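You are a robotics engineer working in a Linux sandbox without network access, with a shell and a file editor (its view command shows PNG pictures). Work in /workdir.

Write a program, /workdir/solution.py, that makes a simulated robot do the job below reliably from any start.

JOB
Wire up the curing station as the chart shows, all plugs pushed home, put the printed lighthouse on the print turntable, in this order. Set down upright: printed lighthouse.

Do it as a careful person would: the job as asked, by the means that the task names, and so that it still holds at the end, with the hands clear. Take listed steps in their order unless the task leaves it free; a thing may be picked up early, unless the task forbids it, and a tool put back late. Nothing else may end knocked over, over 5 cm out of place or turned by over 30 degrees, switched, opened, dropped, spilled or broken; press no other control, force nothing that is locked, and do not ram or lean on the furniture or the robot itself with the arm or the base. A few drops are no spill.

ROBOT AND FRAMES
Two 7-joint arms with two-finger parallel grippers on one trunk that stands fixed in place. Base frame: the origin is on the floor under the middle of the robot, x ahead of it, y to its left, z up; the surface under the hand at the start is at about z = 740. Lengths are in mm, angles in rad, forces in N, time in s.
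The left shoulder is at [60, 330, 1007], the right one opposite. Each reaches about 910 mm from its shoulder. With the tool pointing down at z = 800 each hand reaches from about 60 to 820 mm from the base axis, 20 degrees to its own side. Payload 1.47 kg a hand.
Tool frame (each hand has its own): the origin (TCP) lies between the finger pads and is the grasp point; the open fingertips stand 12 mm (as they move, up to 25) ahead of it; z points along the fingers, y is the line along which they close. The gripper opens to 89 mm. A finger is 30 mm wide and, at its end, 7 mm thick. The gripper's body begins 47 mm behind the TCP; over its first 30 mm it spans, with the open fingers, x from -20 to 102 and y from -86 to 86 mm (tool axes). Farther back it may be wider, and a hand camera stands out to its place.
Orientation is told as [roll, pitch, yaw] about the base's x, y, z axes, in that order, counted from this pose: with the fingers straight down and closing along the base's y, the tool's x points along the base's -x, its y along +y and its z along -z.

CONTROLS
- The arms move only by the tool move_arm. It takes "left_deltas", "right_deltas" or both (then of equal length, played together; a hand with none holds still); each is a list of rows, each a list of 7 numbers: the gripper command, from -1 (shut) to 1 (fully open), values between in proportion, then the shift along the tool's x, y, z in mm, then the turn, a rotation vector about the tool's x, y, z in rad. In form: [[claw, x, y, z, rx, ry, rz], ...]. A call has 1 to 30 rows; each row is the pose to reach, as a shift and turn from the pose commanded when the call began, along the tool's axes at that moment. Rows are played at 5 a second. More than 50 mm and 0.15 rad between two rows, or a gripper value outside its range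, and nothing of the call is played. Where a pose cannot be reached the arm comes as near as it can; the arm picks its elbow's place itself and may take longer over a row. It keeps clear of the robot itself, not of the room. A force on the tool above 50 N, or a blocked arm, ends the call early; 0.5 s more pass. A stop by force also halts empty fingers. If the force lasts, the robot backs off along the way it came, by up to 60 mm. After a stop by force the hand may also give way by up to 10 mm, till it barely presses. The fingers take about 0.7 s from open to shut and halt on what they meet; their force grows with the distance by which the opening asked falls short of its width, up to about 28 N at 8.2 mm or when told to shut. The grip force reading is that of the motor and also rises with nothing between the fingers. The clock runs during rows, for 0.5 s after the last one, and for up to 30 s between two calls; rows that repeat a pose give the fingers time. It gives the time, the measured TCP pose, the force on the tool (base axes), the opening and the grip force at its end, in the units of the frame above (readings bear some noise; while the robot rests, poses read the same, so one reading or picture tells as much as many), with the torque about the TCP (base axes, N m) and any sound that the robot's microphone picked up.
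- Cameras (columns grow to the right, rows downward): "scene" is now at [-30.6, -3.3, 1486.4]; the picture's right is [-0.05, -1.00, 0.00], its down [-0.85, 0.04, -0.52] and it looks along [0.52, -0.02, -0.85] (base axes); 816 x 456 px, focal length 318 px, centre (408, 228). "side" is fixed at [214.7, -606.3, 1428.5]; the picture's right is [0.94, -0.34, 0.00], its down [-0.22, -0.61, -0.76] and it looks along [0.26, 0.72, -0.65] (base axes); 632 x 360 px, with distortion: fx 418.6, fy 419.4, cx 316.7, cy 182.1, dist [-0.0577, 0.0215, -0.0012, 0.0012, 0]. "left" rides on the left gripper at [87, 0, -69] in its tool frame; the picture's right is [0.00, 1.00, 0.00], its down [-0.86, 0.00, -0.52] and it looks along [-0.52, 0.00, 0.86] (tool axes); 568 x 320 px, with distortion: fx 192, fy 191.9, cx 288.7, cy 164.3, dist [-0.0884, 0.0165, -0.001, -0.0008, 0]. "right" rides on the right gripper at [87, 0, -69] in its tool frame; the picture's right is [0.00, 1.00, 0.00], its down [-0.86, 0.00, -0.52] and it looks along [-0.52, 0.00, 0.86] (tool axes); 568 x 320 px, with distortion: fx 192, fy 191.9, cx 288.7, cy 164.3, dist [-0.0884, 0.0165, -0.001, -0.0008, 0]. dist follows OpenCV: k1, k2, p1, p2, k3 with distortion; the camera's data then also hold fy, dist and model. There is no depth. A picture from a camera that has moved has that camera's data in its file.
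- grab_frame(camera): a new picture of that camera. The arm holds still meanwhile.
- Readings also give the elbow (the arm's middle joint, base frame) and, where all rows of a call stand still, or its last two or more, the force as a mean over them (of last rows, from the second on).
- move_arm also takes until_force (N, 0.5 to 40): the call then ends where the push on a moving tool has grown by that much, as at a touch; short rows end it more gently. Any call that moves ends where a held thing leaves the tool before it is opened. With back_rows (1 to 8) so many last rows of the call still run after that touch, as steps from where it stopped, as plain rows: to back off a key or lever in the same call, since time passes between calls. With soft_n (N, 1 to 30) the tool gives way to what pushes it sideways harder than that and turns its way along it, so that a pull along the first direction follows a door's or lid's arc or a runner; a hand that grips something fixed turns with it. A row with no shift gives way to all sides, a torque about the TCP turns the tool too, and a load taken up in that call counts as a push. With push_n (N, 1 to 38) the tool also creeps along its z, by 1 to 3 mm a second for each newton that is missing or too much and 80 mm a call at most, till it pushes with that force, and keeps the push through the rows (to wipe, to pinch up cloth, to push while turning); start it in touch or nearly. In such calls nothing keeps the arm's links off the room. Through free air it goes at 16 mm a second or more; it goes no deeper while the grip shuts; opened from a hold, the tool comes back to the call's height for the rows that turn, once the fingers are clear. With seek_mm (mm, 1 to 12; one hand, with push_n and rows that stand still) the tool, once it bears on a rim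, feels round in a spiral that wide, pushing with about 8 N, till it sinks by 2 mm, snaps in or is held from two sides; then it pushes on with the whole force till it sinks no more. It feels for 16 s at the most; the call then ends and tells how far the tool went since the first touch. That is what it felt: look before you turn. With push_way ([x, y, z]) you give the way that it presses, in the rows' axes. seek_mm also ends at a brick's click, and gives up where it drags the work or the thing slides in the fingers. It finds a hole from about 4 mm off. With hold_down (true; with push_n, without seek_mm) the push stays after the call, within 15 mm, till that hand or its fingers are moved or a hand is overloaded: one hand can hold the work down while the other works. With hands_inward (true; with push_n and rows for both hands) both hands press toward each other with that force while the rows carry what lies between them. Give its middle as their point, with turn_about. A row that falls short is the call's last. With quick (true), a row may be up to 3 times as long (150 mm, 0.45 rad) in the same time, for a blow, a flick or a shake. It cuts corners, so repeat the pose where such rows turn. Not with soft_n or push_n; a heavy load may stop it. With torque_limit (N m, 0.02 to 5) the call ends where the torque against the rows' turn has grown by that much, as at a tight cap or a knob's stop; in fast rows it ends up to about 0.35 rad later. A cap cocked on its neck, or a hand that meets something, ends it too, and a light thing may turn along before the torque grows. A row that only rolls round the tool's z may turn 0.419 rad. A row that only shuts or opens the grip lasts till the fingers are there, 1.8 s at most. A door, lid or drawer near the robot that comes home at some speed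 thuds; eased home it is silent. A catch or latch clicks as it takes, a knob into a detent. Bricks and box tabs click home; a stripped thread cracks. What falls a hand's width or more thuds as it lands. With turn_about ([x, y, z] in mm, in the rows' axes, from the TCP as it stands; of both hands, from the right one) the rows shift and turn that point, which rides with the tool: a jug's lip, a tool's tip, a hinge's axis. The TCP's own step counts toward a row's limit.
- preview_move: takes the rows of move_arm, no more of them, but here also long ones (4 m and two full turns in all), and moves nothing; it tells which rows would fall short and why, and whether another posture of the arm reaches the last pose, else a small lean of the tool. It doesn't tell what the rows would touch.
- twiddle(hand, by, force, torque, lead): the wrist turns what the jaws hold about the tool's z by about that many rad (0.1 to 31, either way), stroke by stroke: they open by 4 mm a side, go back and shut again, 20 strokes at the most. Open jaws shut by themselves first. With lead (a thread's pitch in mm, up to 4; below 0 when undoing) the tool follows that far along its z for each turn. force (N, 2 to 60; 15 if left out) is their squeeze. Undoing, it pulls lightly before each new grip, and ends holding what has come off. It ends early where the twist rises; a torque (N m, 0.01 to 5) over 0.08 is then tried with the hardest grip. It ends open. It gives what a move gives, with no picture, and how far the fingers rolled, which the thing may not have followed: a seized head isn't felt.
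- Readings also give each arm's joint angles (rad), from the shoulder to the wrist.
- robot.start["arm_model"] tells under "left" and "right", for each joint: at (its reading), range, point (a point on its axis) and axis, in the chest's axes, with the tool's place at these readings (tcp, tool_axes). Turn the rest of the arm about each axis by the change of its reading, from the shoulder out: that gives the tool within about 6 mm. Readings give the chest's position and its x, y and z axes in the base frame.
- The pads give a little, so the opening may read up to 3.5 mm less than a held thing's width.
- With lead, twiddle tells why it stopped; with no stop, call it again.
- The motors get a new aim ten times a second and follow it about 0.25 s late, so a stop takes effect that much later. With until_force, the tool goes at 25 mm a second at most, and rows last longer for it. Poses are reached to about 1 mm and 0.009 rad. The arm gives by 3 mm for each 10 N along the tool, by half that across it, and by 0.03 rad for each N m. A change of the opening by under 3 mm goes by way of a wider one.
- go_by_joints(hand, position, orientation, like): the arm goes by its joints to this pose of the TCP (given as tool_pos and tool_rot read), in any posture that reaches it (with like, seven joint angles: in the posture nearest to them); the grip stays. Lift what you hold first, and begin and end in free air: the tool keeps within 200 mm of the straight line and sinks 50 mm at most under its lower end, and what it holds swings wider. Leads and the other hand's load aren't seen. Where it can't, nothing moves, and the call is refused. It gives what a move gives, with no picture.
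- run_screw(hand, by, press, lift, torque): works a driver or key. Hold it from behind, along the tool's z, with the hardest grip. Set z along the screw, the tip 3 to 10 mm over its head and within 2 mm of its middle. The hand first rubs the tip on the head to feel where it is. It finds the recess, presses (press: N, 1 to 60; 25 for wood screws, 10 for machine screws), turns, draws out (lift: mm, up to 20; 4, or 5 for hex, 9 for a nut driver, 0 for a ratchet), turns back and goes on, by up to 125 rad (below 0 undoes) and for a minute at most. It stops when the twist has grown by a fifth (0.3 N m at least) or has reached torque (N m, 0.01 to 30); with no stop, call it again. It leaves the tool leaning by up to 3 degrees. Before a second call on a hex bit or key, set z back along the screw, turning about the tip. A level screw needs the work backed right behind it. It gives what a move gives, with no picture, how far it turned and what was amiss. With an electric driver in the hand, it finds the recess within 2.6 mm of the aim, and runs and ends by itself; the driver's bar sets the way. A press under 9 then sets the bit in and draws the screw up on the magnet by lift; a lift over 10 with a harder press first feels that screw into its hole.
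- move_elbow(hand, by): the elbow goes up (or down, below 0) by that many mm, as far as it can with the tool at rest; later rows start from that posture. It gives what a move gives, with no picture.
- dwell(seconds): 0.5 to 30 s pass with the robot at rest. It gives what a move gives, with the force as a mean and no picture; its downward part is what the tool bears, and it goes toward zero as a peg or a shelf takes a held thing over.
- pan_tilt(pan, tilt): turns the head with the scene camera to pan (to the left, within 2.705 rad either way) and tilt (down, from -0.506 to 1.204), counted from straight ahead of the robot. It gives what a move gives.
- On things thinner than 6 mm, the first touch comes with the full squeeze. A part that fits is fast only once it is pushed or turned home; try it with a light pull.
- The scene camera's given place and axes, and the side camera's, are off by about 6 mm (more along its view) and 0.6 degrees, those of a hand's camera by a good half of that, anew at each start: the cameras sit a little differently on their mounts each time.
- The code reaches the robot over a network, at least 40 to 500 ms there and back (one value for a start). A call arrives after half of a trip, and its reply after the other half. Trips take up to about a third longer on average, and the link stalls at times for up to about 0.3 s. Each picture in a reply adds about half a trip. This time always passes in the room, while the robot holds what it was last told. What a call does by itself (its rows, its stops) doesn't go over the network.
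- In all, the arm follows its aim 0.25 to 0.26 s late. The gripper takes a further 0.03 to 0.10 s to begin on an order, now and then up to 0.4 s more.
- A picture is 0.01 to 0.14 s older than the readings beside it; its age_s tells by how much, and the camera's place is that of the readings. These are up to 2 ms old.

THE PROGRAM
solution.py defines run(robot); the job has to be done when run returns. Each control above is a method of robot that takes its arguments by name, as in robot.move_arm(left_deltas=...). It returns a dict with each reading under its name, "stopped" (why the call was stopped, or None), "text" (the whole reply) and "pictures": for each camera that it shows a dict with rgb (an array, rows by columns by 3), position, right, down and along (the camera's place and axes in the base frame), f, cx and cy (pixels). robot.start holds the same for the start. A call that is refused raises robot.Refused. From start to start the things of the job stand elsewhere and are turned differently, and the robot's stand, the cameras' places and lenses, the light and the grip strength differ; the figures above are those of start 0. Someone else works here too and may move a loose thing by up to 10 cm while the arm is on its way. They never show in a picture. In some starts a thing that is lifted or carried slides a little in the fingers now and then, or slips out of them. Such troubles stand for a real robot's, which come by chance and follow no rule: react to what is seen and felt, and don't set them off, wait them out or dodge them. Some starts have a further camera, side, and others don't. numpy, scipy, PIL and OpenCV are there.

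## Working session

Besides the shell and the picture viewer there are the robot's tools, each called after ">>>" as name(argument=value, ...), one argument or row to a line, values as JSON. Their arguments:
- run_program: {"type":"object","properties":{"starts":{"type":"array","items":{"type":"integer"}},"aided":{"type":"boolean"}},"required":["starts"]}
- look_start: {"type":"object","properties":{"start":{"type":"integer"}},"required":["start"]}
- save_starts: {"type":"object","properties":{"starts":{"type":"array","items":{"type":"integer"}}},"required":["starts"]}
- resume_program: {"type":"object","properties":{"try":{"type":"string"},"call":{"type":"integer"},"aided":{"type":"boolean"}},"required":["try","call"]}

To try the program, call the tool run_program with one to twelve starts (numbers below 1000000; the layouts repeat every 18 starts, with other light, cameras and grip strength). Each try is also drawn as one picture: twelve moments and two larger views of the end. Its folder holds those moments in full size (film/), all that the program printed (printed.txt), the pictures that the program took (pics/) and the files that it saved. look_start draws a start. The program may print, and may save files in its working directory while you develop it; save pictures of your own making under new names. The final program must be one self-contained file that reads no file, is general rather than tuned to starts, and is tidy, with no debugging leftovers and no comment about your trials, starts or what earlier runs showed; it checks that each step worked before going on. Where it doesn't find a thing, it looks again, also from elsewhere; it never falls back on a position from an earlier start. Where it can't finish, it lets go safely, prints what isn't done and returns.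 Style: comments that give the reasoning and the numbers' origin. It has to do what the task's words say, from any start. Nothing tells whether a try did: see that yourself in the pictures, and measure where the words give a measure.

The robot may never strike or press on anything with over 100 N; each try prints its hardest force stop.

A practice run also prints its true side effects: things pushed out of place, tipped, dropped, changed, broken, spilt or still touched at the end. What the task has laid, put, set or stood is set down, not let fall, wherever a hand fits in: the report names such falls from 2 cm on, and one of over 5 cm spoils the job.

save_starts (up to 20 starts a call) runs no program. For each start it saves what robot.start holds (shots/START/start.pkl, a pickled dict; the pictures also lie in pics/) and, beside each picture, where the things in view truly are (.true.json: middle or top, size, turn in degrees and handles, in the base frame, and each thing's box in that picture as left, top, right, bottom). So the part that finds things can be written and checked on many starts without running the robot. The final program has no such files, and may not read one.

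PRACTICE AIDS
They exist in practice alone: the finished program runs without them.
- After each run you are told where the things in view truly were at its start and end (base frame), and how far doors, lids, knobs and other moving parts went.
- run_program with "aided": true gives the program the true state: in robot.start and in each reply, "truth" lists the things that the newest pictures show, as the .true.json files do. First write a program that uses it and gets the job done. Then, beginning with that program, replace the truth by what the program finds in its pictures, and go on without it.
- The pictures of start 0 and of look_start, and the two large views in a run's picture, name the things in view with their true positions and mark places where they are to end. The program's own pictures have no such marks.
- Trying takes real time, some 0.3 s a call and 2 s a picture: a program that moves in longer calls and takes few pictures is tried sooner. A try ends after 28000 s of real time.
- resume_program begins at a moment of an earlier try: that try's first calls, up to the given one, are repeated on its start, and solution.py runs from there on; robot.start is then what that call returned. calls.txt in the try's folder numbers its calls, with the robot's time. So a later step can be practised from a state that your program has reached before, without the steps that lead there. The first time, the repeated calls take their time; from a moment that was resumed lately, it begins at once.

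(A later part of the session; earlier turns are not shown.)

```bash
cd /workdir && ls runs | tail -20 && wc -l src/*.py && tail -120 runs/026_start1/dbg.txt
```

```text
024_start8
024_start9
025_start324
025_start325
025_start326
025_start327
025_start328
025_start329
025_start330
025_start331
025_start332
025_start333
025_start334
025_start335
026_start1
026_start10
026_start16
026_start2
026_start5
026_start8
   105 src/a_head.py
   107 src/b_view.py
   130 src/c_station.py
   108 src/d_shapes.py
    94 src/e_bench.py
   205 src/e_survey.py
   123 src/f_grasp.py
   193 src/g_arms.py
   203 src/h_plan.py
   439 src/i_job.py
   256 src/j_tower.py
  1963 total
     #67 PIC left
   tower (-243.9 322.4 0.0 y0 r90) 0.91
      TRUE p(-243.9 322.6 30.1 y-56 r90)
     #68 t115 l to (-243.9 322.4 39.3 y0 r7) -> (-243.9 322.5 38.9 y0 r7) F [0.2, 0.2, 0.4] gap 39.8 {'until_force': 3.0}  
     #69 t116 l to (-243.9 322.5 38.9 y0 r7) -> (-243.9 322.5 39.0 y0 r7) F [0.4, -0.1, 0.2] gap 26.5   
     #70 t118 l to (-198.0 384.0 61.3 y0 r7) -> (-198.0 384.2 61.4 y0 r7) F [-0.1, -0.4, -0.7] gap 26.5   
     #71 t121 l to (-198.0 384.2 24.7 y0 r7) -> (-197.7 383.2 39.3 y0 r7) F [-0.1, 0.4, 0.3] gap 26.5 {'until_force': 2.5} stopped in row 13 (left hand): the force on the tool changed by as much as  
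     #72 t123 l to (-197.7 383.2 39.3 y0 r7) -> (-197.7 383.3 39.3 y0 r7) F [-0.1, 0.2, -0.7] gap 47.8   
     #73 t124 l to (-197.7 383.3 94.3 y0 r7) -> (-198.3 383.0 94.6 y0 r7) F [0.1, 0.2, -0.7] gap 47.8   
     #74 PIC left
   tower set (-197.6 383.7 -0.0 y0 r90) 0.9
      TRUE p(-198.8 383.6 30.1 y-56 r90)
     #75 t126 l to (-198.3 383.0 140.0 y0 r7) -> (-197.5 383.0 140.1 y0 r7) F [-0.3, -0.4, 0.7] gap 47.8   
     #76 t127 l to (-230.0 380.0 185.0 y0 r0) -> (-230.4 379.5 185.3 y-0 r-0) F [0.1, 0.8, -0.1] gap 0.0   
     #77 PIC left
   tower [((-197.2 383.4 -0.0 y0 r90), 0.88)]
      TRUE p(-198.8 383.6 30.1 y-56 r90)
>> stowed (-197.2 383.4 -0.0 y0 r90)
     #78 t129 l to (-230.0 380.0 185.0 y0 r0) -> (-230.5 380.7 184.0 y-0 r-0) F [-0.6, -0.3, -0.6] gap 0.0   
     #79 PIC left
   tower [((-196.8 383.8 -0.0 y0 r90), 0.89)]
      TRUE p(-198.8 383.6 30.1 y-56 r90)
   preview every row is in reach
     #81 t133 l to (-196.8 383.8 140.0 y74 r-40) -> (-195.9 384.6 139.9 y75 r-40) F [0.3, 0.4, -0.3] gap 40.1   
     #82 t136 l to (-196.8 383.8 102.0 y74 r-40) -> (-197.2 382.6 102.3 y75 r-40) F [0.3, 0.3, -0.4] gap 40.1 {'until_force': 3.0}  
     #83 PIC left
   tower (-198.5 384.4 -0.0 y0 r90) 0.91
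      TRUE p(-198.8 383.6 30.1 y-56 r90)
     #84 t140 l to (-198.5 384.4 47.0 y74 r-40) -> (-198.2 385.0 47.1 y74 r-40) F [-0.8, 0.1, -0.8] gap 40.1 {'until_force': 3.0}  
     #85 PIC left
   tower (-197.9 385.1 -0.0 y0 r90) 0.9
      TRUE p(-198.8 383.6 30.1 y-56 r90)
     #86 t141 l to (-197.9 385.1 47.0 y74 r-40) -> (-198.2 385.1 47.2 y74 r-40) F [-0.2, 0.5, 0.0] gap 40.1 {'until_force': 3.0}  
     #87 t142 l to (-198.2 385.1 47.2 y74 r-40) -> (-198.2 385.1 47.3 y74 r-40) F [-0.7, -0.4, 0.6] gap 26.2   
     #88 t148 l to (-159.0 301.8 56.0 y30 r32) -> (-158.8 301.7 56.0 y30 r32) F [0.2, -0.4, -1.1] gap 26.2   
     #89 t151 l to (-158.8 301.7 24.7 y30 r32) -> (-158.5 301.4 30.5 y30 r32) F [1.0, 0.5, 0.0] gap 26.2 {'until_force': 2.5} stopped in row 15 (left hand): the force on the tool changed by as much as  
     #90 t152 l to (-158.5 301.4 30.5 y30 r32) -> (-158.5 301.5 30.5 y30 r32) F [0.0, -0.2, 0.6] gap 48.1   
     #91 t154 l to (-158.5 301.5 85.5 y30 r32) -> (-159.5 302.2 85.1 y30 r32) F [-0.6, 0.4, -0.6] gap 48.1   
     #92 t155 l to (-159.5 302.2 140.0 y30 r32) -> (-159.8 301.5 139.9 y30 r32) F [0.2, 0.2, -0.1] gap 48.1   
     #93 t158 l to (-230.0 380.0 185.0 y0 r0) -> (-229.2 379.4 185.7 y0 r-0) F [0.5, -0.6, -0.3] gap 0.2   
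     #94 PIC left
   tower [((-139.0 318.7 0.0 y0 r90), 0.43), ((-163.4 304.0 16.8 y25 r-4), 0.74), ((-163.3 303.2 16.7 y27 r-4), 0.74), ((-121.3 324.4 15.1 y-151 r-4), 0.9)]
      TRUE p(-148.9 310.6 14.1 y-53 r-4)
>> laid (-121.3 324.4 15.1 y-151 r-4)
     #95 t160 l to (-230.0 380.0 185.0 y0 r0) -> (-230.3 380.5 184.7 y0 r-0) F [0.0, -1.6, -0.2] gap 0.2   
     #96 PIC left
   tower [((-138.2 318.9 0.0 y0 r90), 0.44), ((-163.3 303.9 16.7 y26 r-4), 0.74), ((-121.5 324.7 15.2 y-150 r-4), 0.9), ((-163.5 302.7 16.5 y28 r-4), 0.74)]
      TRUE p(-148.9 310.6 14.1 y-53 r-4)
   haul? left (-163.3 300.8 29.4 y-150 r-46) (-251.7 320.9 53.7 y-9 r34) 0.9
   preview {'left hand would fall short': 'row 28, 29 (row 28: joint 1, 5 at its end (1 is at the shoulder); short by 3.0 mm and 0.105 rad; another posture of the arm reaches the last pose)'}
   haul? left (-163.3 300.8 29.4 y-150 r-46) (-251.5 318.1 53.7 y19 r34) 0.9
   preview every row is in reach
HAUL left (-163.3 300.8 29.4 y-150 r-46) (-251.5 318.1 53.7 y19 r34)
     #99 t168 l to (-172.8 312.2 146.4 y180 r-39) -> (-172.1 312.6 147.3 y180 r-39) F [0.5, -0.5, -0.1] gap 40.2   
     #100 t171 l to (-163.3 300.8 140.0 y-150 r-46) -> (-162.9 300.6 140.9 y-150 r-46) F [-0.3, 0.3, 0.4] gap 40.2   
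     #101 t174 l to (-163.3 300.8 84.4 y-150 r-46) -> (-163.4 301.0 83.1 y-150 r-46) F [0.6, 0.4, 0.0] gap 40.2 {'until_force': 3.0}  
     #102 PIC left
   tower (-123.3 323.8 15.0 y-150 r-4) 0.86
      TRUE p(-148.9 310.6 14.1 y-53 r-4)
     #103 t178 l to (-165.0 299.7 29.2 y-150 r-46) -> (-165.0 298.5 29.7 y-150 r-46) F [-0.2, -0.3, -0.7] gap 40.2 {'until_force': 3.0}  
     #104 PIC left
   tower (-123.0 323.9 15.1 y-149 r-4) 0.83
      TRUE p(-148.9 310.6 14.1 y-53 r-4)
     #105 t179 l to (-164.5 299.4 29.2 y-149 r-46) -> (-163.8 300.5 30.0 y-149 r-46) F [0.7, -0.3, 0.4] gap 40.2 {'until_force': 3.0}  
     #106 t180 l to (-163.8 300.5 30.0 y-149 r-46) -> (-164.0 300.6 30.0 y-149 r-46) F [-0.7, -0.2, 0.5] gap 27.2   
     #107 t187 l to (-230.2 313.8 71.9 y66 r15) -> (-230.5 313.2 71.4 y66 r15) F [0.5, -0.6, -0.1] gap 15.8   
     #108 t190 l to (-251.5 318.1 75.7 y19 r34) -> (-252.3 317.3 74.8 y20 r35) F [1.0, 0.5, -0.9] gap 15.8   
     #109 t192 l to (-252.3 317.3 24.7 y20 r35) -> (-251.7 317.6 63.4 y20 r35) F [0.0, 0.3, 0.7] gap 15.8 {'until_force': 2.5} stopped in row 8 (left hand): the force on the tool changed by as much as w 
     #110 t194 l to (-251.7 317.6 63.4 y20 r35) -> (-251.7 317.6 63.4 y20 r35) F [-0.5, 0.1, 0.7] gap 47.7   
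     #111 t195 l to (-251.7 317.6 118.4 y20 r35) -> (-251.9 317.7 84.2 y20 r35) F [0.1, 0.4, 0.1] gap 47.7   {'left hand out of reach, approached as far as the arm can': "row 2 (row 2: the arm would meet the robot's body; short by 7.0 mm and 0.0 rad)"}
>> Trying anew: an arm fell short of its goal.
     #112 t196 l to (-251.9 317.7 140.0 y20 r35) -> (-251.8 317.4 84.3 y20 r35) F [0.5, -0.2, -0.6] gap 47.7   {'left hand out of reach, approached as far as the arm can': "row 1 (row 1: the arm would meet the robot's body; short by 28.0 mm and 0.0 rad)"}
>> Trying anew: an arm fell short of its goal.
     #113 t197 l to (-251.8 317.4 140.0 y20 r35) -> (-251.8 317.4 84.3 y20 r35) F [0.2, 0.0, 0.0] gap 47.7   {'left hand out of reach, approached as far as the arm can': "row 1 (row 1: the arm would meet the robot's body; short by 28.0 mm and 0.0 rad)"}
>> Trying anew: an arm fell short of its goal.
     #114 t198 l to (-251.8 317.4 140.0 y20 r35) -> (-251.8 317.4 84.3 y20 r35) F [-0.4, -0.5, 0.5] gap 47.7   {'left hand out of reach, approached as far as the arm can': "row 1 (row 1: the arm would meet the robot's body; short by 29.0 mm and 0.0 rad)"}
>> Trying anew: an arm fell short of its goal.
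>> exp the lighthouse could not be moved
     #115 t199 l to (-251.8 317.4 140.0 y20 r35) -> (-251.8 317.4 84.3 y20 r35) F [-0.5, -0.8, -0.7] gap 47.7   {'left hand out of reach, approached as far as the arm can': "row 1 (row 1: the arm would meet the robot's body; short by 28.0 mm and 0.0 rad)"}
>> setup an arm fell short of its goal
     #116 t200 l to (-251.8 317.4 140.0 y20 r35) -> (-251.8 317.4 84.3 y20 r35) F [-0.1, 0.3, 0.1] gap 47.7   {'left hand out of reach, approached as far as the arm can': "row 1 (row 1: the arm would meet the robot's body; short by 28.0 mm and 0.0 rad)"}
>> Trying anew: an arm fell short of its goal.
     #117 t200 l to (-251.8 317.4 140.0 y20 r35) -> (-251.8 317.4 84.3 y20 r35) F [-0.1, -0.7, 0.5] gap 47.7   {'left hand out of reach, approached as far as the arm can': "row 1 (row 1: the arm would meet the robot's body; short by 28.0 mm and 0.0 rad)"}
>> Trying anew: an arm fell short of its goal.
     #118 t201 l to (-251.8 317.4 140.0 y20 r35) -> (-251.8 317.4 84.3 y20 r35) F [-0.1, 1.3, -0.9] gap 47.7   {'left hand out of reach, approached as far as the arm can': "row 1 (row 1: the arm would meet the robot's body; short by 27.0 mm and 0.0 rad)"}
>> Trying anew: an arm fell short of its goal.
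     #119 t202 l to (-251.8 317.4 140.0 y20 r35) -> (-251.8 317.4 84.3 y20 r35) F [-0.4, 0.0, -0.1] gap 47.7   {'left hand out of reach, approached as far as the arm can': "row 1 (row 1: the arm would meet the robot's body; short by 28.0 mm and 0.0 rad)"}
>> Trying anew: an arm fell short of its goal.
>> exp the lighthouse could not be moved
     #120 t203 l to (-251.8 317.4 140.0 y20 r35) -> (-251.8 317.4 84.3 y20 r35) F [0.0, 0.4, -0.5] gap 47.7   {'left hand out of reach, approached as far as the arm can': "row 1 (row 1: the arm would meet the robot's body; short by 27.0 mm and 0.0 rad)"}
>> Trying anew: an arm fell short of its goal.
     #121 t204 l to (-251.8 317.4 140.0 y20 r35) -> (-251.8 317.4 84.3 y20 r35) F [-0.2, -0.6, -0.1] gap 47.7   {'left hand out of reach, approached as far as the arm can': "row 1 (row 1: the arm would meet the robot's body; short by 28.0 mm and 0.0 rad)"}
>> Trying anew: an arm fell short of its goal.
     #122 t205 l to (-251.8 317.4 140.0 y20 r35) -> (-251.8 317.4 84.3 y20 r35) F [0.6, 0.2, 0.0] gap 47.7   {'left hand out of reach, approached as far as the arm can': "row 1 (row 1: the arm would meet the robot's body; short by 28.0 mm and 0.0 rad)"}
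>> Trying anew: an arm fell short of its goal.
     #123 t206 l to (-251.8 317.4 140.0 y20 r35) -> (-251.8 317.4 84.3 y20 r35) F [-0.6, -0.2, 0.3] gap 47.7   {'left hand out of reach, approached as far as the arm can': "row 1 (row 1: the arm would meet the robot's body; short by 28.0 mm and 0.0 rad)"}
>> Trying anew: an arm fell short of its goal.
     #124 t207 l to (-251.8 317.4 140.0 y20 r35) -> (-251.8 317.4 84.3 y20 r35) F [-0.2, -0.7, 0.0] gap 47.7   {'left hand out of reach, approached as far as the arm can': "row 1 (row 1: the arm would meet the robot's body; short by 28.0 mm and 0.0 rad)"}
>> Trying anew: an arm fell short of its goal.
     #125 t207 l to (-251.8 317.4 140.0 y20 r35) -> (-251.8 317.4 84.3 y20 r35) F [0.2, -0.8, -0.1] gap 47.7   {'left hand out of reach, approached as far as the arm can': "row 1 (row 1: the arm would meet the robot's body; short by 28.0 mm and 0.0 rad)"}
>> Trying anew: an arm fell short of its goal.
     #126 t208 l to (-251.8 317.4 140.0 y20 r35) -> (-251.8 317.4 84.3 y20 r35) F [-0.8, -0.4, -0.4] gap 47.7   {'left hand out of reach, approached as far as the arm can': "row 1 (row 1: the arm would meet the robot's body; short by 27.0 mm and 0.0 rad)"}
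>> Trying anew: an arm fell short of its goal.
     #127 t209 l to (-251.8 317.4 140.0 y20 r35) -> (-251.8 317.4 84.3 y20 r35) F [-0.2, -0.5, -0.1] gap 47.7   {'left hand out of reach, approached as far as the arm can': "row 1 (row 1: the arm would meet the robot's body; short by 27.0 mm and 0.0 rad)"}
>> Trying anew: an arm fell short of its goal.
     #128 t210 l to (-251.8 317.4 140.0 y20 r35) -> (-251.8 317.4 84.3 y20 r35) F [-0.2, 0.4, 0.1] gap 47.7   {'left hand out of reach, approached as far as the arm can': "row 1 (row 1: the arm would meet the robot's body; short by 28.0 mm and 0.0 rad)"}
>> Trying anew: an arm fell short of its goal.
     #129 t211 l to (-251.8 317.4 140.0 y20 r35) -> (-251.8 317.4 84.3 y20 r35) F [0.1, 0.3, 0.9] gap 47.7   {'left hand out of reach, approached as far as the arm can': "row 1 (row 1: the arm would meet the robot's body; short by 28.0 mm and 0.0 rad)"}
>> Trying anew: an arm fell short of its goal.
Traceback (most recent call last):
  File "solution.py", line 2072, in run
    _run(p)
    ~~~~^^^
  File "solution.py", line 1996, in run
    print(L.bring(True) or L.bring(True))
          ~~~~~~~^^^^^^
  File "solution.py", line 1942, in bring
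    raise Trouble('the lighthouse could not be moved')
<run_path>.Trouble: the lighthouse could not be moved
```

```bash
cd /workdir && cat src/g_arms.py
```

```text
# ---------------------------------------------------------------- the arms
TRAVEL_Z = 140.0            # TCP height at which the fingers pass over everything on the bench


class Arms:
    """Moves the hands through grip frames given in the station's frame."""
    # Joint angles of either arm: elbow up, with all joints far from their ends; and the upper arm
    # leaning forward, from where the shoulder does not wind up to its end as the arm stretches.
    POSTURE, FORWARD = [1.2, -0.5, -0.6, 2.1, -0.3, 1.5, -2.45], [0.3, 0.45, 0.6, 1.6, -0.3, 1.1, -1.9]

    def __init__(self, robot):
        self.robot, self.reading = robot, robot.start
        self.station = {hand: Frame(BENCH_Z * UP) for hand in HANDS}
        self.mount = {hand: np.zeros(6) for hand in HANDS}
        self.opening = {hand: self.gap(hand) for hand in HANDS}
        self.heard = ''

    def grip(self, hand):
        return self.station[hand].relate(Frame(self.reading[f'{hand}_tool_pos'],
                                               euler(*self.reading[f'{hand}_tool_rot'])))

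    def gap(self, hand):
        return self.reading[f'{hand}_finger_gap']

    def look(self, hand):
        return View(self.robot.grab_frame(camera=hand)['pictures'][hand], self.station[hand], self.mount[hand])

    @property
    def shoulders(self):
        return {hand: flat(self.station[hand].inner([60.0, 330.0 * SIDE[hand], 0.0])) for hand in HANDS}

    def stretch(self, hand, places):
        """The level distance from the shoulder; the arm reaches about 725 mm with the tool down."""
        return np.abs(flat(np.array(places)) - self.shoulders[hand])

    def parked(self, hand):
        """High beside the robot: out of the other arm's way and of the scene camera's sight."""
        return self.station[hand].relate(Frame([330.0, 400.0 * SIDE[hand], 1050.0]))

    def rise(self, hand):
        """The way straight up to the height of travel."""
        here = self.grip(hand)
        return [at_height(here, TRAVEL_Z)] if here.place[2] < TRAVEL_Z - 10 else []

    def alone(self, hand, way):
        """The ways of both hands: one rises and goes its way, the other gets out of it."""
        other = OTHER[hand]
        return {hand: self.rise(hand) + list(way), other: self.rise(other) + [self.parked(other)]}

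    def _between(self, hand, way, step, turn):
        """Frames from the present one along the way, at most step and turn apart."""
        def coordinates(frame):
            roll, pitch, yaw = Rotation.from_matrix(frame.axes).as_euler('xyz')
            # The wrist turns far outward but little inward, so yaw is counted accordingly.
            return np.array([*frame.place, roll, pitch, SIDE[hand] * (wrap(SIDE[hand] * yaw - 1.3) + 1.3)])

        corners = [coordinates(frame) for frame in [self.grip(hand)] + list(way)]
        frames = []
        for start, end in zip(corners, corners[1:]):
            count = int(max(norm(end[:3] - start[:3]) / step, np.abs(end[3:] - start[3:]).sum() / turn)) + 1
            frames += [Frame(at[:3], euler(*at[3:])) for at in np.linspace(start, end, count + 1)[1:]]
        return frames

    def _rows(self, hand, start, frames):
        claw = float(np.clip(self.opening[hand] / 44.5 - 1, -1, 1))
        steps = [start.relate(frame) for frame in frames]
        return [[claw, *(TOOL_DOWN @ step.place).tolist(),
                 *(TOOL_DOWN @ Rotation.from_matrix(step.axes).as_rotvec()).tolist()] for step in steps]

    def _paths(self, ways, step, turn):
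        paths = {hand: self._between(hand, way, step, turn) for hand, way in ways.items()}
        length = max(map(len, paths.values()))
        return {hand: path + path[-1:] * (length - len(path)) for hand, path in paths.items()}

    def _play(self, starts, paths, **options):
        """One call of move_arm; returns why it was stopped, if it was."""
        try:
            self.reading = self.robot.move_arm(**options, **{
                f'{hand}_deltas': self._rows(hand, starts[hand], path) for hand, path in paths.items()})
        except self.robot.Refused as refusal:
            raise Trouble(f'a move was refused ({refusal})')
        self.heard += self.reading.get('heard') or ''
        dbg_move(self, paths, options)  #dbg
        return self.reading['stopped']

    def reaches(self, ways):
        for step in (30.0, 60.0, 120.0, 400.0):     # the finest rows that fit into one call
            paths = self._paths(ways, step, step / 300)
            if max(map(len, paths.values())) <= 30:
                break
        try:
            reply = self.robot.preview_move(**{f'{hand}_deltas': self._rows(hand, self.grip(hand), path[:30])
                                               for hand, path in paths.items()})
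        except self.robot.Refused:
            return False
        dbg('   preview', {k: v for k, v in reply.items() if 'short' in k} or reply['text'][:60])  #dbg
        return not any('fall short' in key for key in reply)

    def move_both(self, ways, step=45.0, **options):
        """Plays the ways; tells whether the touch that until_force asks for ended them."""
        paths = self._paths(ways, step, 0.13)
        if step > 10.0:         # after quick rows the arm needs one more to settle
            paths = {hand: path + path[-1:] for hand, path in paths.items()}
        starts = {hand: self.grip(hand) for hand in ways}
        while any(paths.values()):
            stopped = self._play(starts, {hand: path[:30] for hand, path in paths.items()}, **options)
            if stopped and 'as much as was asked' in stopped:
                return True
            if stopped:
                raise (OutOfReach if 'other arm' in stopped else Trouble)(stopped)
            starts = {hand: path[:30][-1] for hand, path in paths.items()}
            paths = {hand: path[30:] for hand, path in paths.items()}
            if any(norm(self.grip(hand).place - start.place) > 12.0 for hand, start in starts.items()):
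                raise OutOfReach('an arm fell short of its goal')
        return False

    def move(self, hand, *way, step=45.0, **options):
        return self.move_both({hand: way}, step, **options)

    def move_alone(self, hand, *way):
        """With both hands empty.  Arms that are crossed, hinder each other or wind up are parked first."""
        if SIDE[hand] * self.grip(OTHER[hand]).place[1] < 150.0:
            with contextlib.suppress(OutOfReach):
                self.move_both(self.alone(hand, way))
                return
        self.park()
        self.move_both(self.alone(hand, way))

    def innermost_first(self):
        """The order in which the hands can go outward without meeting."""
        return sorted(HANDS, key=lambda hand: SIDE[hand] * self.grip(hand).place[1])

    def park(self):
        """One hand after the other, and once more for one that the other has held up."""
        dbg('   PARK')  #dbg
        for hand in self.innermost_first() * 2:
            if not self.unwind(hand) and norm(self.grip(hand).place - self.parked(hand).place) > 12.0:
                with contextlib.suppress(OutOfReach):
                    self.move(hand, *self.rise(hand), self.parked(hand))

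    def set_fingers(self, hand, opening):
        self.opening[hand] = opening
        self.move(hand, self.grip(hand), step=1.0)

    def take_posture(self, hand, joints, place):
        """Goes by the joints to a place in the base frame; only from up high, as the tool may sink by 50 mm."""
        if self.grip(hand).place[2] > 250.0:
            with contextlib.suppress(self.robot.Refused):
                self.reading = self.robot.go_by_joints(hand=hand, position=place,
                                                       orientation=[0.0, 0.0, 0.0], like=joints)
                dbg('   POSTURE', hand, self.reading[f'{hand}_joint angles'], self.reading['stopped'])  #dbg

    def unwind(self, hand):
        """Where two of its axes line up, an arm may slip into a posture in which it reaches little; True if it had."""
        if np.abs(np.subtract(self.reading[f'{hand}_joint angles'], self.POSTURE))[:5].max() < 2.0:
            return False
        dbg('   UNWIND', hand, self.reading[f'{hand}_joint angles'])  #dbg
        if self.rise(hand):
            with contextlib.suppress(OutOfReach):
                self.move(hand, *self.rise(hand))
        # The wrist may be at its inward end, so the hand turns outward as it goes on up.
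        for frame in (at_height(self.grip(hand), 300.0), self.parked(hand)):
            with contextlib.suppress(OutOfReach):
                self.move(hand, grip_frame(frame.place, 0.9 * SIDE[hand]))
        self.take_posture(hand, self.POSTURE, self.station[hand].outer(self.parked(hand).place).tolist())
        return True

    def make_ready(self, hand):
        """The hand rises; it shuts with its next move, when no cable is left between the fingers."""
        if not self.unwind(hand) and self.rise(hand):
            self.move(hand, *self.rise(hand))
        self.opening[hand] = 0.0

    def stretch_out(self, hand):
        """Readies one arm for its longest reach."""
        self.move_alone(hand, self.parked(hand))
        self.take_posture(hand, self.FORWARD, [400.0, -80.0 * SIDE[hand], 1020.0])

    def seek(self, hand):
        """Feels for a hole ahead and pushes into it; the caller judges by the outcome."""
        here = self.grip(hand)
        self._play({hand: here}, {hand: [here]}, push_n=20.0, seek_mm=5.0, push_way=(TOOL_DOWN @ here.axes[0]).tolist())

    def press(self, hand, force):
        """Pushes the held plug ahead with this force, and takes away the side loads that would jam it."""
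        for _ in range(5):
            excess = self.reading[f'{hand}_wrist_force'] @ self.station[hand].axes + force * AHEAD
            if np.abs(excess).max() < 1.5:
                return
            # The arm gives by 1 mm for 2.2 N; slightly shorter steps do not overshoot.
            self.move(hand, shifted(self.grip(hand), excess / [2.6, 4.0, 4.0]), step=10.0)
```

```bash
cd /workdir && cat src/a_head.py src/j_tower.py
```

```text
"""Wire the curing station as its chart shows, then stand the lighthouse on the turntable."""
import contextlib
import functools
import itertools
from collections import Counter, namedtuple

import cv2
import numpy as np
from scipy import ndimage, sparse
from scipy.optimize import least_squares
from scipy.sparse.csgraph import dijkstra
from scipy.spatial import cKDTree
from scipy.spatial.transform import Rotation

# ---------------------------------------------------------------- the bench and its things (mm)
# The station's boxes are screwed down in one row.  All work is planned in the station's frame:
# origin on the bench under the middle of the timer's front, x into the boxes, y along the row.
# Sizes were measured by triangulation with the hand cameras.
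BENCH_Z = 740.0                                 # in the base frame; the sockets refine it
RING_Z, PIN_Z = 35.2, 35.8                      # height of a socket's ring and of a seated plug
PORT_Y = (69.0, 23.0, -23.0, -69.0)             # timer ports 1 to 4
DEVICE_Y = (290.0, 170.0, -170.0, -290.0)       # the devices' sockets
SOCKET_Y = PORT_Y + DEVICE_Y
RING_RADIUS, HOLE_RADIUS = 11.0, 3.4
TURNTABLE = np.array([42.5, -170.0, 76.0])      # the middle of its plate, which is 64 mm across

# Hue (degrees), chroma (against the white-balanced bench) and allowed hue error of each colour.
# Red and yellow get a narrow gate because the wood of the bench's edge lies between them.
COLOURS = {'red': (2, 0.68, 14), 'yellow': (48, 0.82, 11), 'green': (132, 0.35, 30),
           'blue': (-138, 0.55, 20), 'purple': (-95, 0.30, 17)}
LEADS = ('red', 'yellow', 'green', 'blue')
HANDS = ('left', 'right')
SIDE, OTHER = {'left': 1.0, 'right': -1.0}, {'left': 'right', 'right': 'left'}
TOOL_DOWN = np.diag([-1.0, 1.0, -1.0])          # tool axes at roll = pitch = yaw = 0
AHEAD, LEFT, UP = np.eye(3)


class Trouble(Exception):
    """A step did not work out; the caller looks again and tries anew."""


class OutOfReach(Trouble):
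    """An arm has not got to where it was sent."""


SETBACKS = (Trouble, ValueError, IndexError, cv2.error)     # a picture that makes no sense may also break a fit


def turned(rotvec):
    return Rotation.from_rotvec(rotvec).as_matrix()


def euler(roll, pitch, yaw):
    return Rotation.from_euler('xyz', [roll, pitch, yaw]).as_matrix()


def heading(yaw):
    return np.array([np.cos(yaw), np.sin(yaw), 0.0])


def wrap(angle):
    return (angle + np.pi) % (2 * np.pi) - np.pi


def norm(vector):
    return float(np.linalg.norm(vector))


class Frame:
    """A place with three axes (the columns of a matrix)."""

    def __init__(self, place=np.zeros(3), axes=np.eye(3)):
        self.place, self.axes = np.array(place, float), axes

    def outer(self, points):
        """Points given in this frame, told in the frame that it stands in."""
        return self.place + np.asarray(points) @ self.axes.T

    def inner(self, points):
        return (np.asarray(points) - self.place) @ self.axes

    def carry(self, frame):
        return Frame(self.outer(frame.place), self.axes @ frame.axes)

    def relate(self, frame):
        return Frame(self.inner(frame.place), self.axes.T @ frame.axes)

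    def nudged(self, step):
        """This frame shifted and turned (rotation vector) along its own axes."""
        return self.carry(Frame(step[:3], turned(step[3:])))

    @property
    def yaw(self):
        return float(np.arctan2(self.axes[1, 0], self.axes[0, 0]))

    @property
    def rise(self):
        """The angle by which the x axis points above level."""
        return float(np.arcsin(np.clip(self.axes[2, 0], -1, 1)))


def level_frame(x, y, z, yaw):
    return Frame([x, y, z], euler(0.0, 0.0, yaw))


# ---------------------------------------------------------------- the lighthouse
# One haul: the hand, its grip where the lighthouse is, and its grip with the lighthouse at the goal.
Haul = namedtuple('Haul', 'hand grip end goal')


class Lighthouse:
    GALLERY = 41.0          # up its axis: the widest part over the base, 26 mm across
    OPENING, RELEASE = 40.0, 48.0       # the second leaves it room to right itself
    ASIDE = 360.0           # no lead gets farther left than this
    LANE = -245.0           # x of the bare strip behind the plugged-in leads, whose loops end at -215
    # TCP x and y of the views of the bench, its left part first, and of the turntable.
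    VANTAGES = ((-175, 280), (-175, 40), (-175, -220), (-60, -100), (-230, 380), (-100, 300), (-230, -40), (-100, -300))

    def __init__(self, arms):
        self.arms = arms
        self.vantages = list(self.VANTAGES)
        self.failed = []        # hauls
        self.hanging = False    # whether cables hang from plugs in their sockets

    def in_the_way(self, views):
        """Whether it is where a lead or a hand could sweep it over."""
        tower = find_tower(views)
        return tower is not None and tower.place[1] < self.ASIDE

    def may_snag(self, tower):
        """Whether it lies, or stands between hanging cables: a lead may then be caught with it."""
        return self.hanging and (not stands(tower) or -90.0 < tower.place[0] < 0.0)

    def find(self):
        """Looks along the bench; returns the lighthouse's frame and the view that shows it."""
        for x, y in self.vantages:
            hand = 'left' if y > 0 else 'right'
            self.arms.make_ready(hand)
            self.arms.move_alone(hand, grip_frame([x, y, 185.0]))
            view = self.arms.look(hand)
            tower = find_tower([view])
            dbg_truth(self.arms, 'lighthouse')  #dbg
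            if tower is not None:
                return tower, view
        raise Trouble('the lighthouse is not in sight')

    @staticmethod
    def bare_spot(room, x, y):
        """The place near x, y with the most room around it."""
        points = grid(np.zeros(3), AHEAD, np.arange(-290.0, -120.0, 4.0), LEFT, y + np.arange(-100.0, 100.0, 4.0))
        worth = np.interp(room(points), [0.0, 38.0, 60.0], [0.0, 57.0, 68.0])      # the open fingers need 38 mm
        score = worth - np.linalg.norm((points - [x, y, 0.0]) * [0.25, 0.8, 0], axis=2)
        return points[np.unravel_index(score.argmax(), score.shape)]

    def bearing(self, hand, place, lean):
        """The yaw for a grip; a hand that leans away from its shoulder reaches farther."""
        return np.angle(flat(place) - self.arms.shoulders[hand]) if lean > 0.2 else 0.0

    def takings(self, hand, tower):
        """Grips round the gallery, the easiest first, each with the lean at which it is set down."""
        gallery = tower.outer([self.GALLERY, 0.0, 0.0])
        if stands(tower):       # with the fingertips 13 mm up, it can slide by 30 mm and still be held
            return [(grip_frame(tower.place + (13.0 + tip_drop(lean)) * UP,
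                                self.bearing(hand, gallery, lean) + SIDE[hand] * turn, lean), lean)
                    for turn in (0.0, 0.7, -0.5, 1.4) for lean in (LEAN, 0.3, 0.5)]
        # Lying, it is taken from the side of its roof and swung up to within 15 degrees.  From there it
        # rights itself, since it tips only beyond 35.  Where there is no room for that, it is first moved lying.
        found = []
        for turn, lean, after in ((0.0, -0.8, 0.6), (np.pi, 0.5, -0.9),
                                  (0.0, LAMP_LEAN, LAMP_LEAN), (np.pi, LEAN, LEAN)):
            # The lowest part of the leaning fingertips goes under the gallery.
            offset = [FINGER_HALF_WIDTH * np.clip(lean / 0.7, -1, 1), 0, FINGER_LENGTH, 0, 0, 0]
            grip = grip_frame(gallery, tower.yaw + turn, lean).nudged(offset)
            found.append((at_height(grip, DEEP + tip_drop(lean)), after))
        return found

    def hauls(self, hand, tower, goal):
        for grip, lean in self.takings(hand, tower):
            if self.arms.stretch(hand, [tower.place, goal]).max() < 730.0 + 247.0 * np.sin(lean) or lean < 0:
                for turn in (0.0, 0.5) if lean > 0 else (1.3, 2.0):
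                    end = grip_frame(np.zeros(3), self.bearing(hand, goal, lean) + SIDE[hand] * turn, lean)
                    after = end.carry(grip.relate(tower))
                    end = shifted(end, goal - after.place + TOWER_RADIUS * np.cos(after.rise) * UP)
                    yield Haul(hand, grip, end, goal)

    def legs(self, start, end):
        """From one grip to just over the other: the way over the bench, and any way from there up to the turntable.

        It keeps low and to the bare lane, so that a fall would be short and harmless.
        """
        def leaving(grip):
            low = at_height(grip, max(grip.place[2] + 22.0, 60.0))
            if grip.place[0] < -110.0:      # nothing here is higher than a plug, and the hand has room to turn
                return [low]
            if not self.hanging:
                return [low, Frame([-130.0, *low.place[1:]], grip.axes)]
            high = at_height(grip, max(grip.place[2] + 30.0, 105.0))
            return [high, shifted(high, min(-60.0 - high.place[0], 0.0) * AHEAD),
                    Frame([-150.0, grip.place[1], 80.0], grip.axes)]

        if start.place[0] > 0.0:            # it has only to be set right on the plate
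            return [raised(start, 10.0), raised(end, 10.0)], []
        way = leaving(start)
        if start.place[1] > self.ASIDE > end.place[1]:
            way.append(Frame([self.LANE, 300.0, way[-1].place[2]], start.axes))
        if end.place[0] < 0.0:
            return way + leaving(end)[::-1], []
        return way + [Frame([self.LANE, -120.0, way[-1].place[2]], end.axes)], leaving(end)[::-1]

    def plan(self, tower, room, goal, hands):
        """The best haul that is in reach: to the goal with one of these hands, or else to a stopover.

        There it can be stood up, change hands, or be taken anew with more room around it.
        """
        tips = [[x, side * (self.OPENING / 2 + FINGER_THICKNESS), -FINGER_LENGTH]
                for x in np.linspace(-FINGER_HALF_WIDTH, FINGER_HALF_WIDTH, 3) for side in (-1, 1)]

        def drawbacks(haul):
            failures = sum(old.hand == haul.hand and norm(old.grip.axes - haul.grip.axes) < 0.5
                           and norm(old.grip.place - haul.grip.place) < 30.0 for old in self.failed)
            return (3.0 * failures + 2.5 * (not stands(haul.end.carry(haul.grip.relate(tower))))
                    + 2.0 * ramp(room(haul.grip.outer(tips)).min(), 12.0, 0.0) + 0.9 * (haul.goal is not goal))

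        # Both arms reach the bench's middle, but at first the leads lie there.
        stopover = self.bare_spot(room, self.LANE, 30.0 if self.hanging else 320.0)
        hauls = [haul for hand in sorted(HANDS, key=lambda hand: self.arms.stretch(hand, tower.place))
                 for place in [goal] * (hand in hands) + [stopover] for haul in self.hauls(hand, tower, place)]
        for haul in sorted(hauls, key=drawbacks):
            hand, grip, end, _ = haul
            way = [raised(grip, 90.0), grip, *itertools.chain(*self.legs(grip, end)), raised(end, -10.0)]
            dbg('   haul?', hand, grip, end, round(drawbacks(haul), 2))  #dbg
            if clears_station(grip) and clears_station(end) and self.arms.reaches(self.arms.alone(hand, way)):
                return haul
        raise Trouble('no arm can take the lighthouse where it is')

    def descend(self, hand, grip):
        touched = self.arms.move(hand, at_height(grip, self.arms.grip(hand).place[2]), grip, step=5.0, until_force=3.0)
        if touched and norm(self.arms.grip(hand).place - grip.place) > 4.5:
            raise Trouble('the hand met something beside the lighthouse')

    def pick(self, hand, tower, grip):
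        """Closes the fingers round the gallery and returns the lighthouse's frame in the grip."""
        arms, held = self.arms, grip.relate(tower)
        arms.opening[hand] = self.OPENING
        arms.move_alone(hand, at_height(grip, max(TRAVEL_Z, grip.place[2] + 55.0)))
        self.descend(hand, raised(grip, 55.0))
        for _ in range(2):      # a picture from above, and one with the fingers round it
            view = arms.look(hand)
            now = fit_tower(view, tower)
            dbg('   tower', now, round(likeness([view], 'purple', TOWER, now), 2)); dbg_truth(self.arms, 'lighthouse')  #dbg
            if likeness([view], 'purple', TOWER, now) < 0.6 or norm(now.place - tower.place) > 15.0:
                raise Trouble('the lighthouse is no longer where it was')
            tower = now
            self.descend(hand, grip_for(tower, held))
        arms.set_fingers(hand, 0.0)
        if not 17.0 < arms.gap(hand) < 31.0:
            raise Trouble('the fingers did not close on the lighthouse')
        return held

    def check_hold(self, hand, held):
        """A lighthouse that has slid or swung in the fingers shows its base out of place."""
        view, expected = self.arms.look(hand), self.arms.grip(hand).carry(held)
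        now = fit_shape([view], 'purple', TOWER, expected, (10, 0, 0, 0, 0, 0), (14.0, 4.0))
        dbg('   tower in hand', expected.relate(now), round(likeness([view], 'purple', TOWER, now), 2)); dbg_truth(self.arms, 'lighthouse', hand)  #dbg
        if likeness([view], 'purple', TOWER, now) < 0.55 or norm(now.place - expected.place) > 7.0:
            raise Trouble('the lighthouse has shifted in the fingers')

    def let_go(self, hand):
        """Lowers what is held until it touches, opens, and draws the hand up."""
        arms, here = self.arms, self.arms.grip(hand)
        try:
            if arms.opening[hand] == 0.0 and arms.gap(hand) > 10.0:
                arms.move(hand, at_height(here, FINGER_LENGTH), step=2.0, until_force=2.5)
        finally:
            arms.set_fingers(hand, self.RELEASE)
            arms.move(hand, raised(arms.grip(hand), 55.0), step=15.0)

    def convey(self, hand, held, end):
        """Takes the lighthouse that has just been gripped to over the end."""
        arms, refuge = self.arms, self.arms.grip(hand)
        low, up = self.legs(refuge, end)
        guard = {'until_force': Wiring.TENSION} if self.may_snag(refuge.carry(held)) else {}
        try:
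            if arms.move(hand, *low, step=18.0, **guard):
                raise Trouble('the lighthouse is caught in a lead')
            if up:
                refuge = low[-1]
                self.check_hold(hand, held)
                arms.move(hand, *up, step=28.0)
        except Trouble:
            if arms.gap(hand) > 10.0:       # it is not let go over plugs or boxes, but where it came from
                arms.move(hand, at_height(refuge, max(arms.grip(hand).place[2], refuge.place[2])), step=18.0)
            raise

    def carry(self, tower, haul):
        """Takes the lighthouse, sets it down by touch and makes sure that it stands at the goal."""
        arms, (hand, grip, end, goal) = self.arms, haul
        dbg('HAUL', hand, grip, end)  #dbg
        self.failed.append(haul)
        try:
            self.convey(hand, self.pick(hand, tower, grip), end)
        finally:
            self.let_go(hand)
            self.vantages.sort(key=lambda place: norm(arms.grip(hand).place[:2] + [40.0, 0.0] - place))
        view = arms.look(hand)
        now = fit_tower(view, Frame(goal, UPRIGHT))
        dbg('   tower set', now, round(likeness([view], 'purple', TOWER, now), 2)); dbg_truth(self.arms, 'lighthouse')  #dbg
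        if likeness([view], 'purple', TOWER, now) < 0.7 or norm(now.place - goal) > 14.0:
            raise Trouble('the lighthouse does not stand where it was set down')
        self.failed.pop()

    def bring(self, onto_turntable):
        """Stands the lighthouse on the turntable, or else aside, where no lead can sweep it over.

        If it had fallen, it is only stood up and False is returned: a plug may have been pulled meanwhile.
        """
        fallen = False
        for _ in range(10 if onto_turntable else 4):
            try:
                tower, view = self.find()
                there = norm(tower.place - TURNTABLE) < 14.0 if onto_turntable else tower.place[1] > self.ASIDE
                if there and stands(tower):
                    return True
                room, goal, hands = room_in(view), None, ()
                if onto_turntable and self.may_snag(tower):
                    fallen = True
                elif fallen:
                    return False
                elif onto_turntable:        # the turntable is on the right arm's side
                    self.arms.stretch_out('right')
                    goal, hands = TURNTABLE, ['right']
                elif stands(tower):
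                    goal, hands = self.bare_spot(room, -200.0, self.ASIDE + 28.0), HANDS
                haul = self.plan(tower, room, goal, hands)
                self.carry(tower, haul)
                if haul.goal is goal:
                    return True
            except SETBACKS as trouble:
                print(f'Trying anew: {trouble}.')
        raise Trouble('the lighthouse could not be moved')


# ---------------------------------------------------------------- the whole
def run(robot):
    arms, wiring = Arms(robot), None
    try:
        wiring, lighthouse = Wiring(arms, get_bearings(arms)), Lighthouse(arms)
        for _ in range(4):
            wiring.run(lighthouse)
            if lighthouse.bring(onto_turntable=True):
                break
        else:
            raise Trouble('the lighthouse keeps falling')
        print('Done: all plugs are home, and the lighthouse stands on the turntable.')
    except SETBACKS as trouble:
        undone = wiring.missing() if wiring else ['the wiring']
        print(f'Giving up: {trouble}. Not done: {", ".join(undone + ["the lighthouse"])}.')
    for hand in HANDS:
        with contextlib.suppress(Trouble):
            arms.move_alone(hand, arms.parked(hand))
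```

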